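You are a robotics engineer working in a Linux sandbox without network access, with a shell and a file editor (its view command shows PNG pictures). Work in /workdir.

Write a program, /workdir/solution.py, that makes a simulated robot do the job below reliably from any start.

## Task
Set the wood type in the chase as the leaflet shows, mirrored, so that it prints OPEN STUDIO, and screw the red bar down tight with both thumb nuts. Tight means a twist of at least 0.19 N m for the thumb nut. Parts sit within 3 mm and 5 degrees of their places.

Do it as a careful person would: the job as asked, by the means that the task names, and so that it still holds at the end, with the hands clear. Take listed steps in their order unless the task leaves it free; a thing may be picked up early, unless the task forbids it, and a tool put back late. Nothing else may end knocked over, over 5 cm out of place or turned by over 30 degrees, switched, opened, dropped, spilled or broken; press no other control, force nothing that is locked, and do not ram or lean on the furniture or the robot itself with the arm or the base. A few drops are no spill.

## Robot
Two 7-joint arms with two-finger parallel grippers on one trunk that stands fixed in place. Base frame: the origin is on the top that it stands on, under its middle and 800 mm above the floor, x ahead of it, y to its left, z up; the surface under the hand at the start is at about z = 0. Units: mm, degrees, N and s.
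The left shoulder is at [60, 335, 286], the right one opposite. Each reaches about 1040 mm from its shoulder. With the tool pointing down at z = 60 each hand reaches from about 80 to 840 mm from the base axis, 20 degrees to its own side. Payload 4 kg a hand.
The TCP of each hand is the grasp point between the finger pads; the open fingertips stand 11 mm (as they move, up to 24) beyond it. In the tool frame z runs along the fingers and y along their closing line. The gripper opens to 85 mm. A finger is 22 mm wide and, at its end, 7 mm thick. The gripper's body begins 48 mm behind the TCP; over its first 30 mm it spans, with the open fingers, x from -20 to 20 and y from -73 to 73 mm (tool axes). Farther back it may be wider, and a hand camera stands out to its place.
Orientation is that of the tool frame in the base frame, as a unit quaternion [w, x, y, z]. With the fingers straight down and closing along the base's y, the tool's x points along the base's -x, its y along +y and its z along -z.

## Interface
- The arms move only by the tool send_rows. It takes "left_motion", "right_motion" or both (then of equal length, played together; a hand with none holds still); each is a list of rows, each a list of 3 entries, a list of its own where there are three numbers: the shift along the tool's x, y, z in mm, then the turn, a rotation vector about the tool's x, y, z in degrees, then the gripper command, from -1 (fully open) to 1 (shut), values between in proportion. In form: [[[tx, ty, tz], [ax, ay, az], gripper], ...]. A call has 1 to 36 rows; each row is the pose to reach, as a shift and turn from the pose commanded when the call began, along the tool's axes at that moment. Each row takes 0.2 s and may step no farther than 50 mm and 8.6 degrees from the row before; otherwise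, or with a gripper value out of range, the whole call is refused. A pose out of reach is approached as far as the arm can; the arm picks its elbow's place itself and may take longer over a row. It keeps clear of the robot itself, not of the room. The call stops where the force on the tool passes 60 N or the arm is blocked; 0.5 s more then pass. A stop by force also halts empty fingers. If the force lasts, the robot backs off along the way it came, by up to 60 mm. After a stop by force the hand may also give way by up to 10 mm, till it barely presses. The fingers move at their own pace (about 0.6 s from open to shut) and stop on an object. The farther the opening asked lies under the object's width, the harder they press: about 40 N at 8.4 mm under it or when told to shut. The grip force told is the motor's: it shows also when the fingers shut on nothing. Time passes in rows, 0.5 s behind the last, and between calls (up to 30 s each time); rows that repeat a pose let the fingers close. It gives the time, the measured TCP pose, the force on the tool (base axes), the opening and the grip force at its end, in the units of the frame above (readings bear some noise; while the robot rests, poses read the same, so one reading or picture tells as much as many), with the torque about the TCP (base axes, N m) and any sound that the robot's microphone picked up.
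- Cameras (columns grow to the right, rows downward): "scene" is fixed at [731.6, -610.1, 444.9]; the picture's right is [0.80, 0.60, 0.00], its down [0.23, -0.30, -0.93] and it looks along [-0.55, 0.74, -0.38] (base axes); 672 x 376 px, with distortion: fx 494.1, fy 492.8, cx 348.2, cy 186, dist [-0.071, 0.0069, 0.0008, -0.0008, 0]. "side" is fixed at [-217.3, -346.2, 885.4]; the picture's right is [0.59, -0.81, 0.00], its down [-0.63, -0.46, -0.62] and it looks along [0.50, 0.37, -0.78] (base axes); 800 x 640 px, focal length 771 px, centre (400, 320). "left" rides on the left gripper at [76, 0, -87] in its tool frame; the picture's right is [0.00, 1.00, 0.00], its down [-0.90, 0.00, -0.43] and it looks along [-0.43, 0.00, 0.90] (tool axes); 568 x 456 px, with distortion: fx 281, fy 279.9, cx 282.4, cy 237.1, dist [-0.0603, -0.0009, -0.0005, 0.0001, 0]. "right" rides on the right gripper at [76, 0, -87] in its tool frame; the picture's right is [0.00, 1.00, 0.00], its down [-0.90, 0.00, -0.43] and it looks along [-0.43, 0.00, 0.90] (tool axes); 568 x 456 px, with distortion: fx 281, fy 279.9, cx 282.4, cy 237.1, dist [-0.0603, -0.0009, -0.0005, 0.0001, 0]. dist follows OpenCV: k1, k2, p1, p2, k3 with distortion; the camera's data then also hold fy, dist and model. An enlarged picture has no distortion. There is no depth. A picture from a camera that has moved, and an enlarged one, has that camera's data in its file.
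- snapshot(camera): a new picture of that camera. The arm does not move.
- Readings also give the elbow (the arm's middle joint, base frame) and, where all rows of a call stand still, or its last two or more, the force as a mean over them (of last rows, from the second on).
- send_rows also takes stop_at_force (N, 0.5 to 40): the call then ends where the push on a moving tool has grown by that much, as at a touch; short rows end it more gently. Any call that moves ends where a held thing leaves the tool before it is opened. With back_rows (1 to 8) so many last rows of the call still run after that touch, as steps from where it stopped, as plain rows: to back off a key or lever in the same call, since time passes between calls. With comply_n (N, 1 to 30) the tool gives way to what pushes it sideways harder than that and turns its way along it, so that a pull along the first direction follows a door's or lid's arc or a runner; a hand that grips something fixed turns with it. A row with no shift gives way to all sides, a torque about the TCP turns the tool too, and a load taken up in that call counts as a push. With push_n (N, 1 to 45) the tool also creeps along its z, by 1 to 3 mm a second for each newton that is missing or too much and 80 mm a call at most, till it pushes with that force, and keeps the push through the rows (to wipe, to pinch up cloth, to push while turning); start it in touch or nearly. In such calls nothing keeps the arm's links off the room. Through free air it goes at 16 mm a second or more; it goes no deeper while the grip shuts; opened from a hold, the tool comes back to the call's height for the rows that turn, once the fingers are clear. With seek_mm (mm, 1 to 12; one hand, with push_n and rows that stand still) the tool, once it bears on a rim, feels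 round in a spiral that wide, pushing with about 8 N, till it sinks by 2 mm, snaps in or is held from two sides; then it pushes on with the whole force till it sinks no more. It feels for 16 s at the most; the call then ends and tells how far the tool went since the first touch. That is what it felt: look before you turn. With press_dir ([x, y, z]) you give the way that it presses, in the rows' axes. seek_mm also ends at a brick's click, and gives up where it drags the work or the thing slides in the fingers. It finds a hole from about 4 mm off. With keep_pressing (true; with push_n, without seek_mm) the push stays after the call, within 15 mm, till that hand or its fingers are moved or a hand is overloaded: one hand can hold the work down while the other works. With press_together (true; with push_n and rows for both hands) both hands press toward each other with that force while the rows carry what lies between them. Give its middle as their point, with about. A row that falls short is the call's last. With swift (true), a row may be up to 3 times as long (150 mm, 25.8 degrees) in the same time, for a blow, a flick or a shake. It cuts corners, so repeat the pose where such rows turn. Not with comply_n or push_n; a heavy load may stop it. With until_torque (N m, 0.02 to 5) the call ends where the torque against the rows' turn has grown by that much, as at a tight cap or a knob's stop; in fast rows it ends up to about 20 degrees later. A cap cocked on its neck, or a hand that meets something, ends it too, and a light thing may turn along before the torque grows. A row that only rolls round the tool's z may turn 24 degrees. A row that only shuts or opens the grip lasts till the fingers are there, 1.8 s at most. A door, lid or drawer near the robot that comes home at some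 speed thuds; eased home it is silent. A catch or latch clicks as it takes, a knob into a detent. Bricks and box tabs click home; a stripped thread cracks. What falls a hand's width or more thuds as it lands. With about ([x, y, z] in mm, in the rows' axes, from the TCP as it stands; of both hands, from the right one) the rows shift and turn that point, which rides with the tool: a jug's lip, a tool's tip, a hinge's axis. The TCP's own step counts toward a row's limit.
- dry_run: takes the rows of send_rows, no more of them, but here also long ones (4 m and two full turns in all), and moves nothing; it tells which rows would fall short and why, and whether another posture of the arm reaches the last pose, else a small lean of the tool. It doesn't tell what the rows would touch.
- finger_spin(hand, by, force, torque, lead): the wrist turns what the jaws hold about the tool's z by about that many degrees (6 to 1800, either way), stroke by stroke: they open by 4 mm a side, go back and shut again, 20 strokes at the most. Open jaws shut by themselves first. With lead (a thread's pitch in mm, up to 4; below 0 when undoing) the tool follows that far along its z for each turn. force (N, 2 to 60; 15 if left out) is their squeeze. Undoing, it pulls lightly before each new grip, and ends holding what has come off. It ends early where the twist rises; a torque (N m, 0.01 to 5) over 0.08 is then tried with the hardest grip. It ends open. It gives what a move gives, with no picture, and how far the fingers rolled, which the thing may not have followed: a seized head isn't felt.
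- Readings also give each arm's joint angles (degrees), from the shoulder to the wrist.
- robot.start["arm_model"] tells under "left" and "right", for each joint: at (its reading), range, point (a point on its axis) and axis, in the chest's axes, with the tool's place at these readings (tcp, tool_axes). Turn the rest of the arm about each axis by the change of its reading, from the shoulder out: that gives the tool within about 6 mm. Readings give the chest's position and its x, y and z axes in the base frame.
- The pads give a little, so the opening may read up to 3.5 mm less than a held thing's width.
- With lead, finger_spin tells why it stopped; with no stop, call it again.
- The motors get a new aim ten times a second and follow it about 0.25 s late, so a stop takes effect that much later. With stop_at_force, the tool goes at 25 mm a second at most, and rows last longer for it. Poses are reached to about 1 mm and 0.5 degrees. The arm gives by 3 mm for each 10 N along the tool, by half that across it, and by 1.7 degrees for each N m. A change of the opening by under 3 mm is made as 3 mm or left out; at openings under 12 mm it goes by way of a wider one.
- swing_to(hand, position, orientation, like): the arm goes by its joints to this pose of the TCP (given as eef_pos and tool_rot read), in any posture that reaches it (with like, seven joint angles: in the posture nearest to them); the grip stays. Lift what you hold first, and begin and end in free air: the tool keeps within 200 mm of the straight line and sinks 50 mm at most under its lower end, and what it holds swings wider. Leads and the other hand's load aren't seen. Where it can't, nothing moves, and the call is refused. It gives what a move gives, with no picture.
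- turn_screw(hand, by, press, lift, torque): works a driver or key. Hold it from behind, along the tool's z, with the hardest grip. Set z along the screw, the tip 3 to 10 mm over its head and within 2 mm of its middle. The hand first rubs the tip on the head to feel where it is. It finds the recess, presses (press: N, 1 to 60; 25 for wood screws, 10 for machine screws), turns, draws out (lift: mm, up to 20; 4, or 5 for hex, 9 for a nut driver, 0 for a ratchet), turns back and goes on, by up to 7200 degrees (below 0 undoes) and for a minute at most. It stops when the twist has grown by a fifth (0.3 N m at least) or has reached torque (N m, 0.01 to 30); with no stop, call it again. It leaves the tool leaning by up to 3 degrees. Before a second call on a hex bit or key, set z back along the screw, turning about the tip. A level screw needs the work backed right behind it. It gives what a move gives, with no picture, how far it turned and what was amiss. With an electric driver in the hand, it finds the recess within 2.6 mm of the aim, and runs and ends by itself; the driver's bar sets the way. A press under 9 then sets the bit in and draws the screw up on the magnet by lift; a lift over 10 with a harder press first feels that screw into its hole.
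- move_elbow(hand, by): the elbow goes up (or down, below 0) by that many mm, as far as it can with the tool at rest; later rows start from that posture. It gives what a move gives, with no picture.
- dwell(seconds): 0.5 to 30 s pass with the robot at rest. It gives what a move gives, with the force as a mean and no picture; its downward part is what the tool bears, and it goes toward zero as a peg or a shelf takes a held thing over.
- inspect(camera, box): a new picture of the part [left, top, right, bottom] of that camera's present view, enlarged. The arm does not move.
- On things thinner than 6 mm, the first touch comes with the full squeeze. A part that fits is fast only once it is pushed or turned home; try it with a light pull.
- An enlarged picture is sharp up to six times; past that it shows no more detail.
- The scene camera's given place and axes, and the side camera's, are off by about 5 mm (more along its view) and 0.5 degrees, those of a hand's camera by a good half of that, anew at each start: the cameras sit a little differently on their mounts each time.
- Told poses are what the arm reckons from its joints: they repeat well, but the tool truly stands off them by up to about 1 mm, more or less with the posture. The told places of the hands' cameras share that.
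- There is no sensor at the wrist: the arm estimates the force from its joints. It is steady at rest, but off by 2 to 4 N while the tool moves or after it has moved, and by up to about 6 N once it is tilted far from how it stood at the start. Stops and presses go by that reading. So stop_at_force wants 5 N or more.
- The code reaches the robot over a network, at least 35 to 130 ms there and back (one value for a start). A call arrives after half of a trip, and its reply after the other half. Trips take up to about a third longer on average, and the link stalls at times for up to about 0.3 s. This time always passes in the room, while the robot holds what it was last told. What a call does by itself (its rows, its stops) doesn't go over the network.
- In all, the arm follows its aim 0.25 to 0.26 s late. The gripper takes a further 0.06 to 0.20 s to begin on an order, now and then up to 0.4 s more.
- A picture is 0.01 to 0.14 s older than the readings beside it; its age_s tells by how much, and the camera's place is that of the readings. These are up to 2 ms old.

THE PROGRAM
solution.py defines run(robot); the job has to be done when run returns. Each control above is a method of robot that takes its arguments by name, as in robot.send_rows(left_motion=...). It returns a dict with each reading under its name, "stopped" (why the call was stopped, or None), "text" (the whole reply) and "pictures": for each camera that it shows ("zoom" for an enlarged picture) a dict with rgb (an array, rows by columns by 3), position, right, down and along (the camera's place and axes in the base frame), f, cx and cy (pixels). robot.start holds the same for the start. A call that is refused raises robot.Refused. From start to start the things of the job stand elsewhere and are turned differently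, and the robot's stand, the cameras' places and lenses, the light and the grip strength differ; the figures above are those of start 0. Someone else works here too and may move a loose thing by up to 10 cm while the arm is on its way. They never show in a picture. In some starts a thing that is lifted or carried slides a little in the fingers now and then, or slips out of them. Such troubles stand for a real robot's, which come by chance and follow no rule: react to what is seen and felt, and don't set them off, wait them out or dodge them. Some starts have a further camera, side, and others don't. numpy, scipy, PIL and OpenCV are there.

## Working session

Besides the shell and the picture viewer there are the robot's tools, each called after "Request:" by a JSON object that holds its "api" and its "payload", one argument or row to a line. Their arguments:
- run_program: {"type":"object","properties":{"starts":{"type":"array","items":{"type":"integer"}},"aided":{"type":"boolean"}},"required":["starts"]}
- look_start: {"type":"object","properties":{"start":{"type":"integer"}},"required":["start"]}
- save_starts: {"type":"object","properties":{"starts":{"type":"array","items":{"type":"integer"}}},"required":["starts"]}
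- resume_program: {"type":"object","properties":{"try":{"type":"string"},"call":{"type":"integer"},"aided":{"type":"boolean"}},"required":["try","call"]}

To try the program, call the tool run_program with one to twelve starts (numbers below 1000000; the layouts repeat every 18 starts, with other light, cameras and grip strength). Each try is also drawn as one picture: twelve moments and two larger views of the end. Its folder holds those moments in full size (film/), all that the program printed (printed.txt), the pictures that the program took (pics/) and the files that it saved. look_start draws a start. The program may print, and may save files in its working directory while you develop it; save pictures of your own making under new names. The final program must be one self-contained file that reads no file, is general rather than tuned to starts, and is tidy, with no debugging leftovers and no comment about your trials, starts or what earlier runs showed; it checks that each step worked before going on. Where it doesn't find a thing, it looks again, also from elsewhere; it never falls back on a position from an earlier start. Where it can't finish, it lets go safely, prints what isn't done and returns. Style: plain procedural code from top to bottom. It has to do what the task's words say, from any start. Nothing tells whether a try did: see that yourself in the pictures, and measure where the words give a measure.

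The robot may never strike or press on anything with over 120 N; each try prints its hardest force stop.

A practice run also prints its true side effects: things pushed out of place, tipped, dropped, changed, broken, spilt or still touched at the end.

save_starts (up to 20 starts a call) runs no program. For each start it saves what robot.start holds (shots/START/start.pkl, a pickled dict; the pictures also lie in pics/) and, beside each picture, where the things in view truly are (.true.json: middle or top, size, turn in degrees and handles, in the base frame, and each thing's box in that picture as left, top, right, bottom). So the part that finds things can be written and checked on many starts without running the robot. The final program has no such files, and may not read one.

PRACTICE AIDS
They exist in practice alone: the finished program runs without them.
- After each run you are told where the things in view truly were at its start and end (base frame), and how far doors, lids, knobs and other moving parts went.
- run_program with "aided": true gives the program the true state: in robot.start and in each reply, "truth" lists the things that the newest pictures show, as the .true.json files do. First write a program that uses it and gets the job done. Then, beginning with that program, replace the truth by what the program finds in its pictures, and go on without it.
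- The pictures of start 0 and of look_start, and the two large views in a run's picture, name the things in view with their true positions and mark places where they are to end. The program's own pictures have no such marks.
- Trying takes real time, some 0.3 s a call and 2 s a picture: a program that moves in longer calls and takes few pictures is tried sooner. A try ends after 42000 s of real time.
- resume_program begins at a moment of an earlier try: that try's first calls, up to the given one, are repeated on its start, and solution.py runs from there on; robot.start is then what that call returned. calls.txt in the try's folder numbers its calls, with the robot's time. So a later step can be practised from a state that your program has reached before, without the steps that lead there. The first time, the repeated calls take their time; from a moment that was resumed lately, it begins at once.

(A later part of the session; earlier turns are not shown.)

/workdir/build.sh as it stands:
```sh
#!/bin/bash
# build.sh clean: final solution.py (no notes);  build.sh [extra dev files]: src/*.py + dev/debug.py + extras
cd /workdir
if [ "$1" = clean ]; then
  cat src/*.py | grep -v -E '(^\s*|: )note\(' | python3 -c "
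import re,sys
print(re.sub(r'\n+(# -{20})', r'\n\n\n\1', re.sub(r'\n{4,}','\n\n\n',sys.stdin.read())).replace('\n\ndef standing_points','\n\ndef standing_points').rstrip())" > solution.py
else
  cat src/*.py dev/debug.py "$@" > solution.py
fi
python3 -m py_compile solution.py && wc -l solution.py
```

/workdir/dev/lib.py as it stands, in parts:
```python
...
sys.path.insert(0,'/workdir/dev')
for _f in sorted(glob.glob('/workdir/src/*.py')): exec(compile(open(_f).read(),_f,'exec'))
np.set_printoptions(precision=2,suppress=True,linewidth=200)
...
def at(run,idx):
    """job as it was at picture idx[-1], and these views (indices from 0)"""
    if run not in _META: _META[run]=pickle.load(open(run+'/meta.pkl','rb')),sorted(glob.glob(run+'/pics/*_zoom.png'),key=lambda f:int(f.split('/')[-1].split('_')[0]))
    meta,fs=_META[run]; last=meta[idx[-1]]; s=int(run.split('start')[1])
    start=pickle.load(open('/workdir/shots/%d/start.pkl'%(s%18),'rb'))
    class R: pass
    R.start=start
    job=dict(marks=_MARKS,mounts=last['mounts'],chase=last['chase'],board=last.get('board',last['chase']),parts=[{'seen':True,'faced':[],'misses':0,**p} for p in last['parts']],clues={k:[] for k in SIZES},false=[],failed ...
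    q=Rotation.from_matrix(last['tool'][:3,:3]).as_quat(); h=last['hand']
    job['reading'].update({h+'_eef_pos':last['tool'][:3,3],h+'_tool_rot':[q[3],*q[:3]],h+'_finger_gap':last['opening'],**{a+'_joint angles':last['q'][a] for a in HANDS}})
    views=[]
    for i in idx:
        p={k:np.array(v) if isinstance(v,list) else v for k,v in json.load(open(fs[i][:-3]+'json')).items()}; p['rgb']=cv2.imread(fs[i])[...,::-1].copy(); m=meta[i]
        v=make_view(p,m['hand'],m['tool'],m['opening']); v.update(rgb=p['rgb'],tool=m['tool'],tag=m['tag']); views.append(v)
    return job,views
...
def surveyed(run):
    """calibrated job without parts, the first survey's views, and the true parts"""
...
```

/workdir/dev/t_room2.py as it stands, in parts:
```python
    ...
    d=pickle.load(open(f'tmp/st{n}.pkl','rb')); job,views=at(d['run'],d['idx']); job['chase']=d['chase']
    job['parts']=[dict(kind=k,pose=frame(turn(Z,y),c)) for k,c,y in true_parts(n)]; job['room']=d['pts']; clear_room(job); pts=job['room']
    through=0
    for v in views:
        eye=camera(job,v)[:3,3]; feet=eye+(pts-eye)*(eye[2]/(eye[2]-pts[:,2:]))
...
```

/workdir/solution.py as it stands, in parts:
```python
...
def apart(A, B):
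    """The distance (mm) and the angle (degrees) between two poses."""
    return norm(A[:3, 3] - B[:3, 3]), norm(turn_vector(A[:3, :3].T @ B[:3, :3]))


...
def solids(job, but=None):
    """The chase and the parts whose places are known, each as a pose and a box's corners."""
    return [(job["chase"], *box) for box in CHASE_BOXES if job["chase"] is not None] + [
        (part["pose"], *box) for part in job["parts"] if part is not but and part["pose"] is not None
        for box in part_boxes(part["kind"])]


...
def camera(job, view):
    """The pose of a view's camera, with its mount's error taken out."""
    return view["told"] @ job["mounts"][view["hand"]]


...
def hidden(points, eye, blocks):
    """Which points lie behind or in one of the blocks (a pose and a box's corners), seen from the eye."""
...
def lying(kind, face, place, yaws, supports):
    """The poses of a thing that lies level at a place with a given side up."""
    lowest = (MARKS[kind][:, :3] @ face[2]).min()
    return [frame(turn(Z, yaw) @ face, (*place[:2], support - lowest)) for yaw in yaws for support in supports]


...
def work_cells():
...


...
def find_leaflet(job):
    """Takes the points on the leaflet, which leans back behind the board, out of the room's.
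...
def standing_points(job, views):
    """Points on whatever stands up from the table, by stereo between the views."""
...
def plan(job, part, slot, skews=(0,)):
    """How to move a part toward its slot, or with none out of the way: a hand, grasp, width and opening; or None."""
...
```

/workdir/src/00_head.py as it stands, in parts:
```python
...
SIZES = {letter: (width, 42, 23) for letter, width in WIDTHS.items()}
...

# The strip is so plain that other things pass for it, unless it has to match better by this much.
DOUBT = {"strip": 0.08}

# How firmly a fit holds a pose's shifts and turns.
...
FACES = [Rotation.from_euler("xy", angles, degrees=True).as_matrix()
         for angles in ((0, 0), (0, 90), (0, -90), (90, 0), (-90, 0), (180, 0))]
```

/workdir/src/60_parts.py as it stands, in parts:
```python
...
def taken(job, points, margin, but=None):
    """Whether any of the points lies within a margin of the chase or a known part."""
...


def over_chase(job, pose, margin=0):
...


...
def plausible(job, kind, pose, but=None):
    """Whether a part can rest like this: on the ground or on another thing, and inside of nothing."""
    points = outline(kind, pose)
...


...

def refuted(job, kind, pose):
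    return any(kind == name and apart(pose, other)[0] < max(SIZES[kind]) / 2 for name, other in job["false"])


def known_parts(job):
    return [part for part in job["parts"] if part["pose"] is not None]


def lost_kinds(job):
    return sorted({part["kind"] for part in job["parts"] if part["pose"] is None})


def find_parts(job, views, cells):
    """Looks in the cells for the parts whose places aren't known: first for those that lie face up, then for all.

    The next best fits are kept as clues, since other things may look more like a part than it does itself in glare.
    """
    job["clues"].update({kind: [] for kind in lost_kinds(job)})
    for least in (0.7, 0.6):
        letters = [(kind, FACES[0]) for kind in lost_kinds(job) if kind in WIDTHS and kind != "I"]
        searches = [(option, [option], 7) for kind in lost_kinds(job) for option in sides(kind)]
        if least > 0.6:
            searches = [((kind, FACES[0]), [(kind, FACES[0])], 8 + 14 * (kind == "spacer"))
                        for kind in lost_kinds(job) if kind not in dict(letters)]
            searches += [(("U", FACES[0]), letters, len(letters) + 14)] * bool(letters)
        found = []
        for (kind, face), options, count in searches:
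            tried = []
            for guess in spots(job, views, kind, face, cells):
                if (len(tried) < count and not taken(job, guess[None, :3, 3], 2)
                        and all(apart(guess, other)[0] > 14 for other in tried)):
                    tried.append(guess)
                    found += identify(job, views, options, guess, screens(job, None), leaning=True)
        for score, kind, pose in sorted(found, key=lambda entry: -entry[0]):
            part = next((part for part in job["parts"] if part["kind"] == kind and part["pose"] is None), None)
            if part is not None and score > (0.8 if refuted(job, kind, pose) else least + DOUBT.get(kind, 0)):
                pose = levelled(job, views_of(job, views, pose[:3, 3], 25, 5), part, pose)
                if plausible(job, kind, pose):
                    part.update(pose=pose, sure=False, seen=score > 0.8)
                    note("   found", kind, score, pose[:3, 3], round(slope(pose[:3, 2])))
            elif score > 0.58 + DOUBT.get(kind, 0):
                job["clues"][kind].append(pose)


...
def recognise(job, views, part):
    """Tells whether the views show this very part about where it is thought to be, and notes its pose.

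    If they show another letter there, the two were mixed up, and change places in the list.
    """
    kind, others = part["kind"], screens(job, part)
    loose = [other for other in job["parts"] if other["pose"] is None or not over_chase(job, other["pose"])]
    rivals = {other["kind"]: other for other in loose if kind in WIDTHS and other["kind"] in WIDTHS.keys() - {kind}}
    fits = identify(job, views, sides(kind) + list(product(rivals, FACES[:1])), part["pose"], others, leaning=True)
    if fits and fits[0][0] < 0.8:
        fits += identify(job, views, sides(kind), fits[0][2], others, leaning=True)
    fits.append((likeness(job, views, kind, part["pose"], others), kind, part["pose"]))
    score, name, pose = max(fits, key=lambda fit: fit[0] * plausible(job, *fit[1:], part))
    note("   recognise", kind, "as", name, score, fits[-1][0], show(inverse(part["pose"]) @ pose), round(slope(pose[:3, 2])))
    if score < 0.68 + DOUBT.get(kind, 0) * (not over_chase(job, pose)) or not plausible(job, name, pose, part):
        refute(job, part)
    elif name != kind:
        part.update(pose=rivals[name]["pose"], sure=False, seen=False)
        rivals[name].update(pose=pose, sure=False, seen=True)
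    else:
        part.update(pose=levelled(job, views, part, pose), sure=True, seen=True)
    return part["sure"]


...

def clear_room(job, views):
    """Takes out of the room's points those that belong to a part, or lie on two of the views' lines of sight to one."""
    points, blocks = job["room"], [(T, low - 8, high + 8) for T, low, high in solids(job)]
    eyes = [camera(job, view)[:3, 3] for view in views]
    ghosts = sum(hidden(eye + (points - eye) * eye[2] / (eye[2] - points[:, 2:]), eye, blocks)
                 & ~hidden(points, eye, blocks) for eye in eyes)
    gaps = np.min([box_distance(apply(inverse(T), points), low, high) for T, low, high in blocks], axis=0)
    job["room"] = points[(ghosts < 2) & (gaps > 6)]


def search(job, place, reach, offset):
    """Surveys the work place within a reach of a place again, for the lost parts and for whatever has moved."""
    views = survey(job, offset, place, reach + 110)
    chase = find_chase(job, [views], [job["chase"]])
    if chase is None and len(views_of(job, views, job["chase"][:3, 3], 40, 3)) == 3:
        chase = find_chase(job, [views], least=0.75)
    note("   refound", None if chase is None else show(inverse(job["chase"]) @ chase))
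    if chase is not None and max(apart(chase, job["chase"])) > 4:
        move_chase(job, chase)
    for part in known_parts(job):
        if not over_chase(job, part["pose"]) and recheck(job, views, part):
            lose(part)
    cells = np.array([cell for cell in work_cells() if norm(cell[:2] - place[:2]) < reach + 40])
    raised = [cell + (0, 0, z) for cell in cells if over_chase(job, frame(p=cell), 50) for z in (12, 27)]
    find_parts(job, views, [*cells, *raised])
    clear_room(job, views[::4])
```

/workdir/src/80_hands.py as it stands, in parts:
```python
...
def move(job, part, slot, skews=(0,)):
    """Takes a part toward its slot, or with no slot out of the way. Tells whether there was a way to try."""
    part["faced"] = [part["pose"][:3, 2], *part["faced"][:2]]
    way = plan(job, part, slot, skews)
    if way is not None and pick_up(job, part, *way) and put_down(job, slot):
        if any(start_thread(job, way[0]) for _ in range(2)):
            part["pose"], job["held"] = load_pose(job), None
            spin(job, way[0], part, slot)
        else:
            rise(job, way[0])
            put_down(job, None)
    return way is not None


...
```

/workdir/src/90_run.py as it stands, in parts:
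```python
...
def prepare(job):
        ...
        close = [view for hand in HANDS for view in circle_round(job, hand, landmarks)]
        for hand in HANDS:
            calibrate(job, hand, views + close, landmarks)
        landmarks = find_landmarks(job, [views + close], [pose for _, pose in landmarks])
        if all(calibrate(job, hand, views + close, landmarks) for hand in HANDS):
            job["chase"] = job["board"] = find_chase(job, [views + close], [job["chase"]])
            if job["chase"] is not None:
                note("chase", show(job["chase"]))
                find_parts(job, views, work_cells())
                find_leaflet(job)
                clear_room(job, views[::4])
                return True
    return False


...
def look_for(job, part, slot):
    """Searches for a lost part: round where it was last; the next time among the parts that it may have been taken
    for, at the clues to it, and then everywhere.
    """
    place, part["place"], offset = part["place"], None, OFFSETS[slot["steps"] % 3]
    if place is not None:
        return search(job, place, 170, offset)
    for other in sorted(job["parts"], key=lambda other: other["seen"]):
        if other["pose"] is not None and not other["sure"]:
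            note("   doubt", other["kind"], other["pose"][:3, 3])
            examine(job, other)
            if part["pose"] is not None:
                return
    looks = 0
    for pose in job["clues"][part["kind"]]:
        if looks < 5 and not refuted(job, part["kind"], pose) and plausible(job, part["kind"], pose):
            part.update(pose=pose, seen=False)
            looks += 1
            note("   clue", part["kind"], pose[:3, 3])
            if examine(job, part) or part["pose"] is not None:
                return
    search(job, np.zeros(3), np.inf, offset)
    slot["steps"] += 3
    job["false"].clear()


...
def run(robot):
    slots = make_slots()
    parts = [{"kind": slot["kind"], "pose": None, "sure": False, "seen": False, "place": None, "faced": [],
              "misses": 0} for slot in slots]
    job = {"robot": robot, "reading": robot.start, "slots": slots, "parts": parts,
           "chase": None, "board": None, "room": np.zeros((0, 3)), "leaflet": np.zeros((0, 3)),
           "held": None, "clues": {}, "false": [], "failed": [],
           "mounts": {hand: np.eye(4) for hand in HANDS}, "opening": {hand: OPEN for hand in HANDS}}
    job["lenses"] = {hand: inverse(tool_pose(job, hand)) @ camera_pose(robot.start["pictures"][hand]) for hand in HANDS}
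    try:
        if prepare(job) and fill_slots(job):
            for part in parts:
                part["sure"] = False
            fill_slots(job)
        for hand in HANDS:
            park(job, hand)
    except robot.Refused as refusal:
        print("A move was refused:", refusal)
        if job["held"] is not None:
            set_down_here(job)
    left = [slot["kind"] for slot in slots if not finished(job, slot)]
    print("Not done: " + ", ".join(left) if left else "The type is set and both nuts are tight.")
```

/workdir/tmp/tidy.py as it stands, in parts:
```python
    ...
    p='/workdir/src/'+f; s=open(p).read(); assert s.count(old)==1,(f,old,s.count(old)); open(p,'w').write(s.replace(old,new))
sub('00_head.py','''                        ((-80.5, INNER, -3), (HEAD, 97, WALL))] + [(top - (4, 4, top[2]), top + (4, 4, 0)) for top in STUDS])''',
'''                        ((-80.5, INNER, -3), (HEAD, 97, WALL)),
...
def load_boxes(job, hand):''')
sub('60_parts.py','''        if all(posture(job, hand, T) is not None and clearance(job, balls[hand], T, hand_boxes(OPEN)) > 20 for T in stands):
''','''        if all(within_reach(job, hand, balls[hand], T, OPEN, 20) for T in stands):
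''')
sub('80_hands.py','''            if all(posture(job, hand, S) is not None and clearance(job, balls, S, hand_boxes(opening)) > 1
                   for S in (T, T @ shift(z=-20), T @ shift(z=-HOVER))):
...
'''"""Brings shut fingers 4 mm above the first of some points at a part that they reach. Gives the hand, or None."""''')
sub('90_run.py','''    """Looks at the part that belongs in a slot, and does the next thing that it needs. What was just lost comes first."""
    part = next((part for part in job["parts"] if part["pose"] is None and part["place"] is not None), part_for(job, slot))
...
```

View /workdir/tmp/b.png

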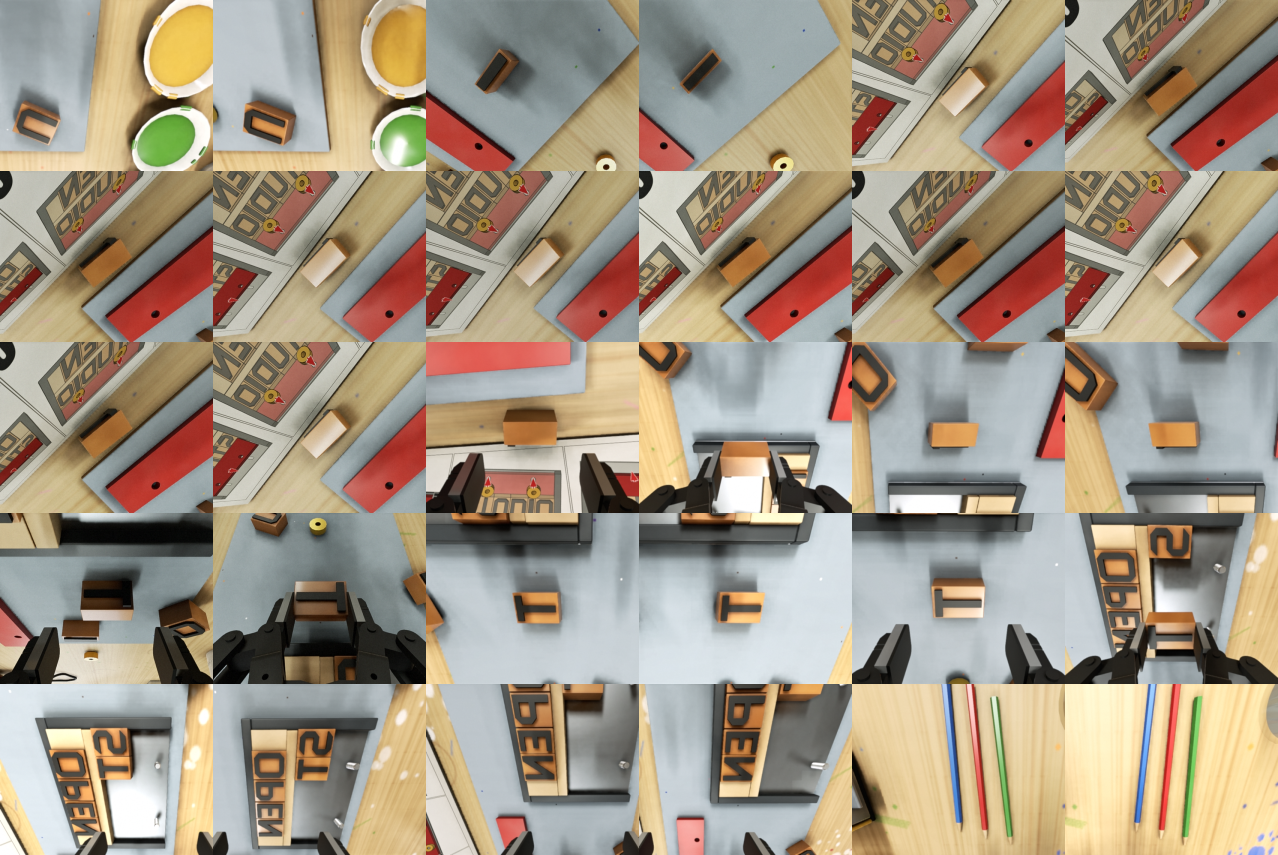

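```bash
cd /workdir && cat > tmp/fix.py <<'E'
def sub(f, old, new):
    p='/workdir/src/'+f; s=open(p).read(); assert s.count(old)==1,(f,old,s.count(old)); open(p,'w').write(s.replace(old,new))
sub('60_parts.py','''def refuted(job, kind, pose):
    return any(kind == name and apart(pose, other)[0] < max(SIZES[kind]) / 2 for name, other in job["false"])
''','''def refuted(job, kind, pose):
    """How often a kind of part was looked for about here, in vain."""
    return sum(kind == name and apart(pose, other)[0] < max(SIZES[kind]) / 2 for name, other in job["false"])


def vacant(job, pose):
    """Whether a place is worth searching: no known thing lies there, and the leaflet's pictures don't hang over it."""
    offsets = job["leaflet"] - pose[:3, 3]
    covered = (norm(offsets[:, :2], axis=1) < 4) & (offsets[:, 2] > 10)
    return not covered.any() and not taken(job, pose[None, :3, 3], 2)
''')
sub('60_parts.py','''    job["clues"].update({kind: [] for kind in lost_kinds(job)})
''','''    clues, more = [], min(len(job["false"]), 10)
''')
sub('60_parts.py','''                if (len(tried) < count and not taken(job, guess[None, :3, 3], 2)
                        and all(apart(guess, other)[0] > 14 for other in tried)):
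''','''                if len(tried) < count + more and vacant(job, guess) and all(apart(guess, T)[0] > 14 for T in tried):
''')
sub('60_parts.py','''                job["clues"][kind].append(pose)
''','''                clues.append((kind, pose))
    job["clues"] = clues + job["clues"]
''')
sub('60_parts.py','''    if score < 0.68 + DOUBT.get(kind, 0) * (not over_chase(job, pose)) or not plausible(job, name, pose, part):
''','''    doubt = FORME_DOUBT * (not part["seen"]) if over_chase(job, pose) else DOUBT.get(kind, 0)
    if score < 0.68 + doubt or not plausible(job, name, pose, part):
''')
sub('00_head.py','''# The strip is so plain that other things pass for it, unless it has to match better by this much.
DOUBT = {"strip": 0.08}
''','''# The strip is so plain that other things pass for it, unless it has to match better by this much. In the same way,
# the type that is set passes for any letter that might lie on it.
DOUBT = {"strip": 0.08}
FORME_DOUBT = 0.07
''')
sub('60_parts.py','''def clear_room(job, views):
    """Takes out of the room's points those that belong to a part, or lie on two of the views' lines of sight to one."""
    points, blocks = job["room"], [(T, low - 8, high + 8) for T, low, high in solids(job)]
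    eyes = [camera(job, view)[:3, 3] for view in views]
''','''def clear_room(job):
    """Takes out of the room's points those that belong to a part, or lie on two of the survey's sight lines to one."""
    points, blocks = job["room"], [(T, low - 8, high + 8) for T, low, high in solids(job)]
''')
sub('60_parts.py','''~hidden(points, eye, blocks) for eye in eyes)''','''~hidden(points, eye, blocks) for eye in job["eyes"])''')
sub('60_parts.py','''    find_parts(job, views, [*cells, *raised])
    clear_room(job, views[::4])
''','''    find_parts(job, views, [*cells, *raised])
''')
sub('80_hands.py','''    way = plan(job, part, slot, skews)
''','''    clear_room(job)
    way = plan(job, part, slot, skews)
''')
sub('90_run.py','''                find_parts(job, views, work_cells())
                find_leaflet(job)
                clear_room(job, views[::4])
''','''                job["eyes"] = [camera(job, view)[:3, 3] for view in views[::4]]
                find_leaflet(job)
                find_parts(job, views, work_cells())
                clear_room(job)
''')
sub('90_run.py','''    looks = 0
    for pose in job["clues"][part["kind"]]:
        if looks < 5 and not refuted(job, part["kind"], pose) and plausible(job, part["kind"], pose):
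            part.update(pose=pose, seen=False)
            looks += 1
''','''    clues, tried = [pose for kind, pose in job["clues"] if kind == part["kind"] and plausible(job, kind, pose)], []
    for pose in sorted(clues, key=lambda pose: refuted(job, part["kind"], pose)):
        if len(tried) < 10 and all(apart(pose, other)[0] > 20 for other in tried):
            tried.append(pose)
            part.update(pose=pose, seen=False)
''')
sub('90_run.py','''    job["false"].clear()
''','')
sub('90_run.py','''"leaflet": np.zeros((0, 3)),
           "held": None, "clues": {},''','''"leaflet": np.zeros((0, 3)), "eyes": [],
           "held": None, "clues": [],''')
E
python3 tmp/fix.py && ./build.sh clean && python3 dev/lint.py | grep -v "blank 2"; awk 'length>120{print FILENAME":"FNR": "length}' solution.py
sed -i "s/clues={k:\[\] for k in SIZES}/clues=[]/" dev/lib.py
cat > dev/t_t.py <<'E'
exec(open('/workdir/dev/lib.py').read())
run=sys.argv[1]; job,views,T=surveyed('/workdir/runs/'+run); job['room']=standing_points(job,views[::4]); job['eyes']=[camera(job,v)[:3,3] for v in views[::4]]
find_leaflet(job); t=time.time(); find_parts(job,views,work_cells()); print(run,'%ds'%(time.time()-t),len(job['clues']),lost_kinds(job)); t=time.time(); clear_room(job); print('clear %.2f'%(time.time()-t),len(job['room']))
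for p in known_parts(job):
    kk,c,y=min(T,key=lambda x:norm(x[1]-p['pose'][:3,3])+5*(x[0]!=p['kind']))
    if kk!=p['kind'] or norm(c-p['pose'][:3,3])>6:
        print(' wrong',p['kind'],p['pose'][:3,3].round(),kk); k=p['kind']; tried=[]
        for kind,pose in job['clues']:
            if kind==k and plausible(job,k,pose) and all(apart(pose,o)[0]>20 for o in tried): tried.append(pose)
        print('   clues',[o[:3,3].round().tolist() for o in tried])
for p in job['parts']:
    if p['kind']=='T': p['pose']=lying('T',FACES[2],(489.5,213),[175],[0])[0]; clear_room(job); print('plan',plan(job,p,job['slots'][8]) is not None)
E
export OMP_NUM_THREADS=1 OPENBLAS_NUM_THREADS=1; (timeout 500 python3 dev/t_t.py 035_start94 & timeout 500 python3 dev/t_t.py 034_start94; wait)
```

```text
1970 solution.py
unused top: ['run']
035_start94 85s 402 []
clear 0.32 4101
 wrong N [ 381. -607.   16.] S
   clues [[392.0, -608.0, 37.0], [400.0, -593.0, 26.0], [575.0, 88.0, 27.0], [463.0, -288.0, 24.0]]
 wrong T [ 479. -286.   14.] N
   clues [[580.0, 85.0, 22.0], [382.0, -582.0, 19.0], [397.0, -607.0, 16.0], [458.0, -286.0, 34.0], [553.0, 3.0, 22.0], [392.0, -607.0, 37.0], [490.0, 213.0, 14.0]]
plan True
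034_start94 113s 452 []
clear 0.29 3612
 wrong N [ 398. -592.   21.] S
   clues [[458.0, -285.0, 37.0], [381.0, -612.0, 33.0], [576.0, 90.0, 23.0], [551.0, 3.0, 30.0]]
 wrong T [ 478. -286.   14.] N
   clues [[398.0, -614.0, 21.0], [463.0, -287.0, 25.0], [552.0, -12.0, 27.0], [486.0, 213.0, 13.0], [395.0, -568.0, 17.0]]
plan True
```

```bash
cd /workdir && ls && cat build.sh && wc -l solution.py && ls src dev && ls -d tries/* 2>/dev/null | tail -5
```

```text
__pycache__
build.sh
dev
kin0.py
pics
runs
shots
solution.py
src
start0
summ.py
tmp
#!/bin/bash
# build.sh clean: final solution.py (no notes);  build.sh [extra dev files]: src/*.py + dev/debug.py + extras
cd /workdir
if [ "$1" = clean ]; then
  cat src/*.py | grep -v -E '(^\s*|: )note\(' | python3 -c "
import re,sys
print(re.sub(r'\n+(# -{20})', r'\n\n\n\1', re.sub(r'\n{4,}','\n\n\n',sys.stdin.read())).replace('\n\ndef standing_points','\n\ndef standing_points').rstrip())" > solution.py
else
  cat src/*.py dev/debug.py "$@" > solution.py
fi
python3 -m py_compile solution.py && wc -l solution.py
1970 solution.py
dev:
base0.py
brief.py
data.py
debug.py
ends.py
events.py
fit0.py
k1.py
lg.sh
lib.py
lint.py
loads.py
m1.py
m2.py
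m3.py
m4.py
m5.py
mkresume.py
mv.py
nutpics.py
nutset.py
par.sh
par2.sh
rect.py
resurveys.py
sheet.py
state.py
sub.py
t_bar.py
t_cal.py
t_cal2.py
t_col.py
t_follow.py
t_i.py
t_i2.py
t_inv.py
t_leaf.py
t_level.py
t_load.py
t_nuts.py
t_plan.py
t_plan2.py
t_r.py
t_re.py
t_room.py
t_room2.py
t_spacer.py
t_survey.py
t_t.py
t_wb.py
top.py
truths.py
x.py

src:
00_head.py
10_geometry.py
20_arm.py
25_space.py
30_models.py
40_vision.py
45_search.py
48_find.py
50_survey.py
55_room.py
60_parts.py
65_forme.py
70_plan.py
80_hands.py
90_run.py
```

```bash
cd /workdir && ./build.sh clean && python3 dev/lint.py | grep -v "blank 2"; cp solution.py tmp/solution_036.py; md5sum solution.py; grep -n "note(" solution.py | head; cat src/90_run.py
```

```text
1970 solution.py
unused top: ['run']
3740ad526059c4163ec75b78badcf8ae  solution.py


# ---------------------------------------------------------------- the job

def prepare(job):
    """Surveys the work place, calibrates the hands' cameras and finds the things. Tells whether that worked.

    The landmarks are read twice, as a camera that isn't calibrated yet may take one letter for another.
    """
    for hand in HANDS:
        rise(job, hand, 350 - tool_pose(job, hand)[2, 3])
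    for hand in sorted(HANDS, key=lambda hand: -SIDE[hand] * tool_pose(job, hand)[1, 3]):
        park(job, hand)
    for offset in OFFSETS:
        views = survey(job, offset)
        job["chase"] = job["board"] = find_chase(job, by_hand(views))
        if job["chase"] is None:
            continue
        job["room"] = standing_points(job, views[::4])
        landmarks = find_landmarks(job, by_hand(views))
        close = [view for hand in HANDS for view in circle_round(job, hand, landmarks)]
        for hand in HANDS:
            calibrate(job, hand, views + close, landmarks)
        landmarks = find_landmarks(job, [views + close], [pose for _, pose in landmarks])
        if all(calibrate(job, hand, views + close, landmarks) for hand in HANDS):
            job["chase"] = job["board"] = find_chase(job, [views + close], [job["chase"]])
            if job["chase"] is not None:
                note("chase", show(job["chase"]))
                job["eyes"] = [camera(job, view)[:3, 3] for view in views[::4]]
                find_leaflet(job)
                find_parts(job, views, work_cells())
                clear_room(job)
                return True
    return False


def slack(job, part, slot):
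    """The direction in which a part that lies almost in its slot still has to be pushed, and how far; or None."""
    offset, angle = misfit(job, part, slot)
    if slot["kind"] == "nut" or slot["pushes"] > 3 or angle > 12 or abs(offset[1]) > 6 or not -30 < offset[0] < 3:
        return None
    if slot["kind"] == "bar":
        return (-Z, offset[2]) if norm(offset[:2]) < 2.6 and (offset[2] > 1.2 or angle > 1.5) else None
    now, home = (outline(slot["kind"], pose) for pose in (inverse(job["chase"]) @ part["pose"], slot["pose"]))
    for way, allowed in ((X, 1.5), (slot["side"] * Y, 1.1)):
        if (home @ way).min() - (now @ way).min() > allowed + 0.3 * slot["pushes"] and abs(offset[2]) < 1.6:
            return job["chase"][:3, :3] @ way, max(-offset @ way, 0) + 0.4 * slot["pushes"]
    return None


def strays(job, but):
    """The parts that lie in the chase, but in no slot."""
    return [part for part in contents(job) if part is not but and not on_stud(job, part["kind"], part["pose"])
            and not any(sits(job, part, slot) for slot in job["slots"])]


def make_room(job, part, slot):
    """Frees a part that the fingers can't get at: takes a neighbour away, lifts it out by its corners, or drags it."""
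    points = KDTree(outline(part["kind"], part["pose"]))
    gaps = [np.inf if other is part or other["pose"] is None or over_chase(job, other["pose"])
            else points.query(outline(other["kind"], other["pose"]))[0].min() for other in job["parts"]]
    if plan({**job, "parts": [other for other, gap in zip(job["parts"], gaps) if gap > 45]}, part, slot) is not None:
        for k in np.argsort(gaps):
            if gaps[k] <= 45 and (not examine(job, job["parts"][k]) or move(job, job["parts"][k], None)):
                return
    if part["kind"] not in (*WIDTHS, "spacer") or not move(job, part, None, (15, -15, 30, -30)):
        drag(job, part)
        job["failed"].clear()


def look_for(job, part, slot):
    """Searches for a lost part: round where it was last; the next time among the parts that it may have been taken
    for, at the clues to it, and then everywhere.
    """
    place, part["place"], offset = part["place"], None, OFFSETS[slot["steps"] % 3]
    if place is not None:
        return search(job, place, 170, offset)
    for other in sorted(job["parts"], key=lambda other: other["seen"]):
        if other["pose"] is not None and not other["sure"]:
            note("   doubt", other["kind"], other["pose"][:3, 3])
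            examine(job, other)
            if part["pose"] is not None:
                return
    clues, tried = [pose for kind, pose in job["clues"] if kind == part["kind"] and plausible(job, kind, pose)], []
    for pose in sorted(clues, key=lambda pose: refuted(job, part["kind"], pose)):
        if len(tried) < 10 and all(apart(pose, other)[0] > 20 for other in tried):
            tried.append(pose)
            part.update(pose=pose, seen=False)
            note("   clue", part["kind"], pose[:3, 3])
            if examine(job, part) or part["pose"] is not None:
                return
    search(job, np.zeros(3), np.inf, offset)
    slot["steps"] += 3


def advance(job, slot):
    """Looks at the part that belongs in a slot, and does the next thing that it needs. One just lost comes first."""
    just_lost = (part for part in job["parts"] if part["pose"] is None and part["place"] is not None)
    part = next(just_lost, part_for(job, slot))
    note(slot["kind"], "step", slot["steps"], None if part["pose"] is None else part["pose"][:3, 3])
    if part["pose"] is None:
        return look_for(job, part, slot)
    if not examine(job, part) or finished(job, slot):
        return
    lag, seated = slack(job, part, slot), sits(job, part, slot)
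    if over_chase(job, part["pose"]): note("   misfit", *misfit(job, part, slot))
    if lag is not None:
        slot["pushes"] += 1
        push(job, part, *lag)
    elif seated and (slot["tight"] or slot["kind"] != "nut"):
        slot["done"] = True
    elif on_stud(job, part["kind"], part["pose"]):
        screw(job, part, slot)
    elif strays(job, part):
        stray = strays(job, part)[0]
        if examine(job, stray) and any(stray is other for other in strays(job, part)) and not move(job, stray, None):
            make_room(job, stray, None)
    elif not slot_goals(job, part, slot) and not over_chase(job, part["pose"]):
        reopen(job)
    elif not move(job, part, slot):
        make_room(job, part, slot)


def fill_slots(job):
    """Works on the first unfinished slot till none is left, and tells if so. Takes stock where a slot is slow."""
    while True:
        slot = next((slot for slot in job["slots"] if not finished(job, slot)), None)
        if slot is None or slot["steps"] >= 32:
            return slot is None
        slot["steps"] += 1
        if slot["steps"] % 9 == 0:
            search(job, job["chase"][:3, 3], 120, OFFSETS[slot["steps"] // 9 % 3])
        advance(job, slot)


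def run(robot):
    slots = make_slots()
    parts = [{"kind": slot["kind"], "pose": None, "sure": False, "seen": False, "place": None, "faced": [],
              "misses": 0} for slot in slots]
    job = {"robot": robot, "reading": robot.start, "slots": slots, "parts": parts,
           "chase": None, "board": None, "room": np.zeros((0, 3)), "leaflet": np.zeros((0, 3)), "eyes": [],
           "held": None, "clues": [], "false": [], "failed": [],
           "mounts": {hand: np.eye(4) for hand in HANDS}, "opening": {hand: OPEN for hand in HANDS}}
    job["lenses"] = {hand: inverse(tool_pose(job, hand)) @ camera_pose(robot.start["pictures"][hand]) for hand in HANDS}
    try:
        if prepare(job) and fill_slots(job):
            for part in parts:
                part["sure"] = False
            fill_slots(job)
        for hand in HANDS:
            park(job, hand)
    except robot.Refused as refusal:
        print("A move was refused:", refusal)
        if job["held"] is not None:
            set_down_here(job)
    left = [slot["kind"] for slot in slots if not finished(job, slot)]
    print("Not done: " + ", ".join(left) if left else "The type is set and both nuts are tight.")
```

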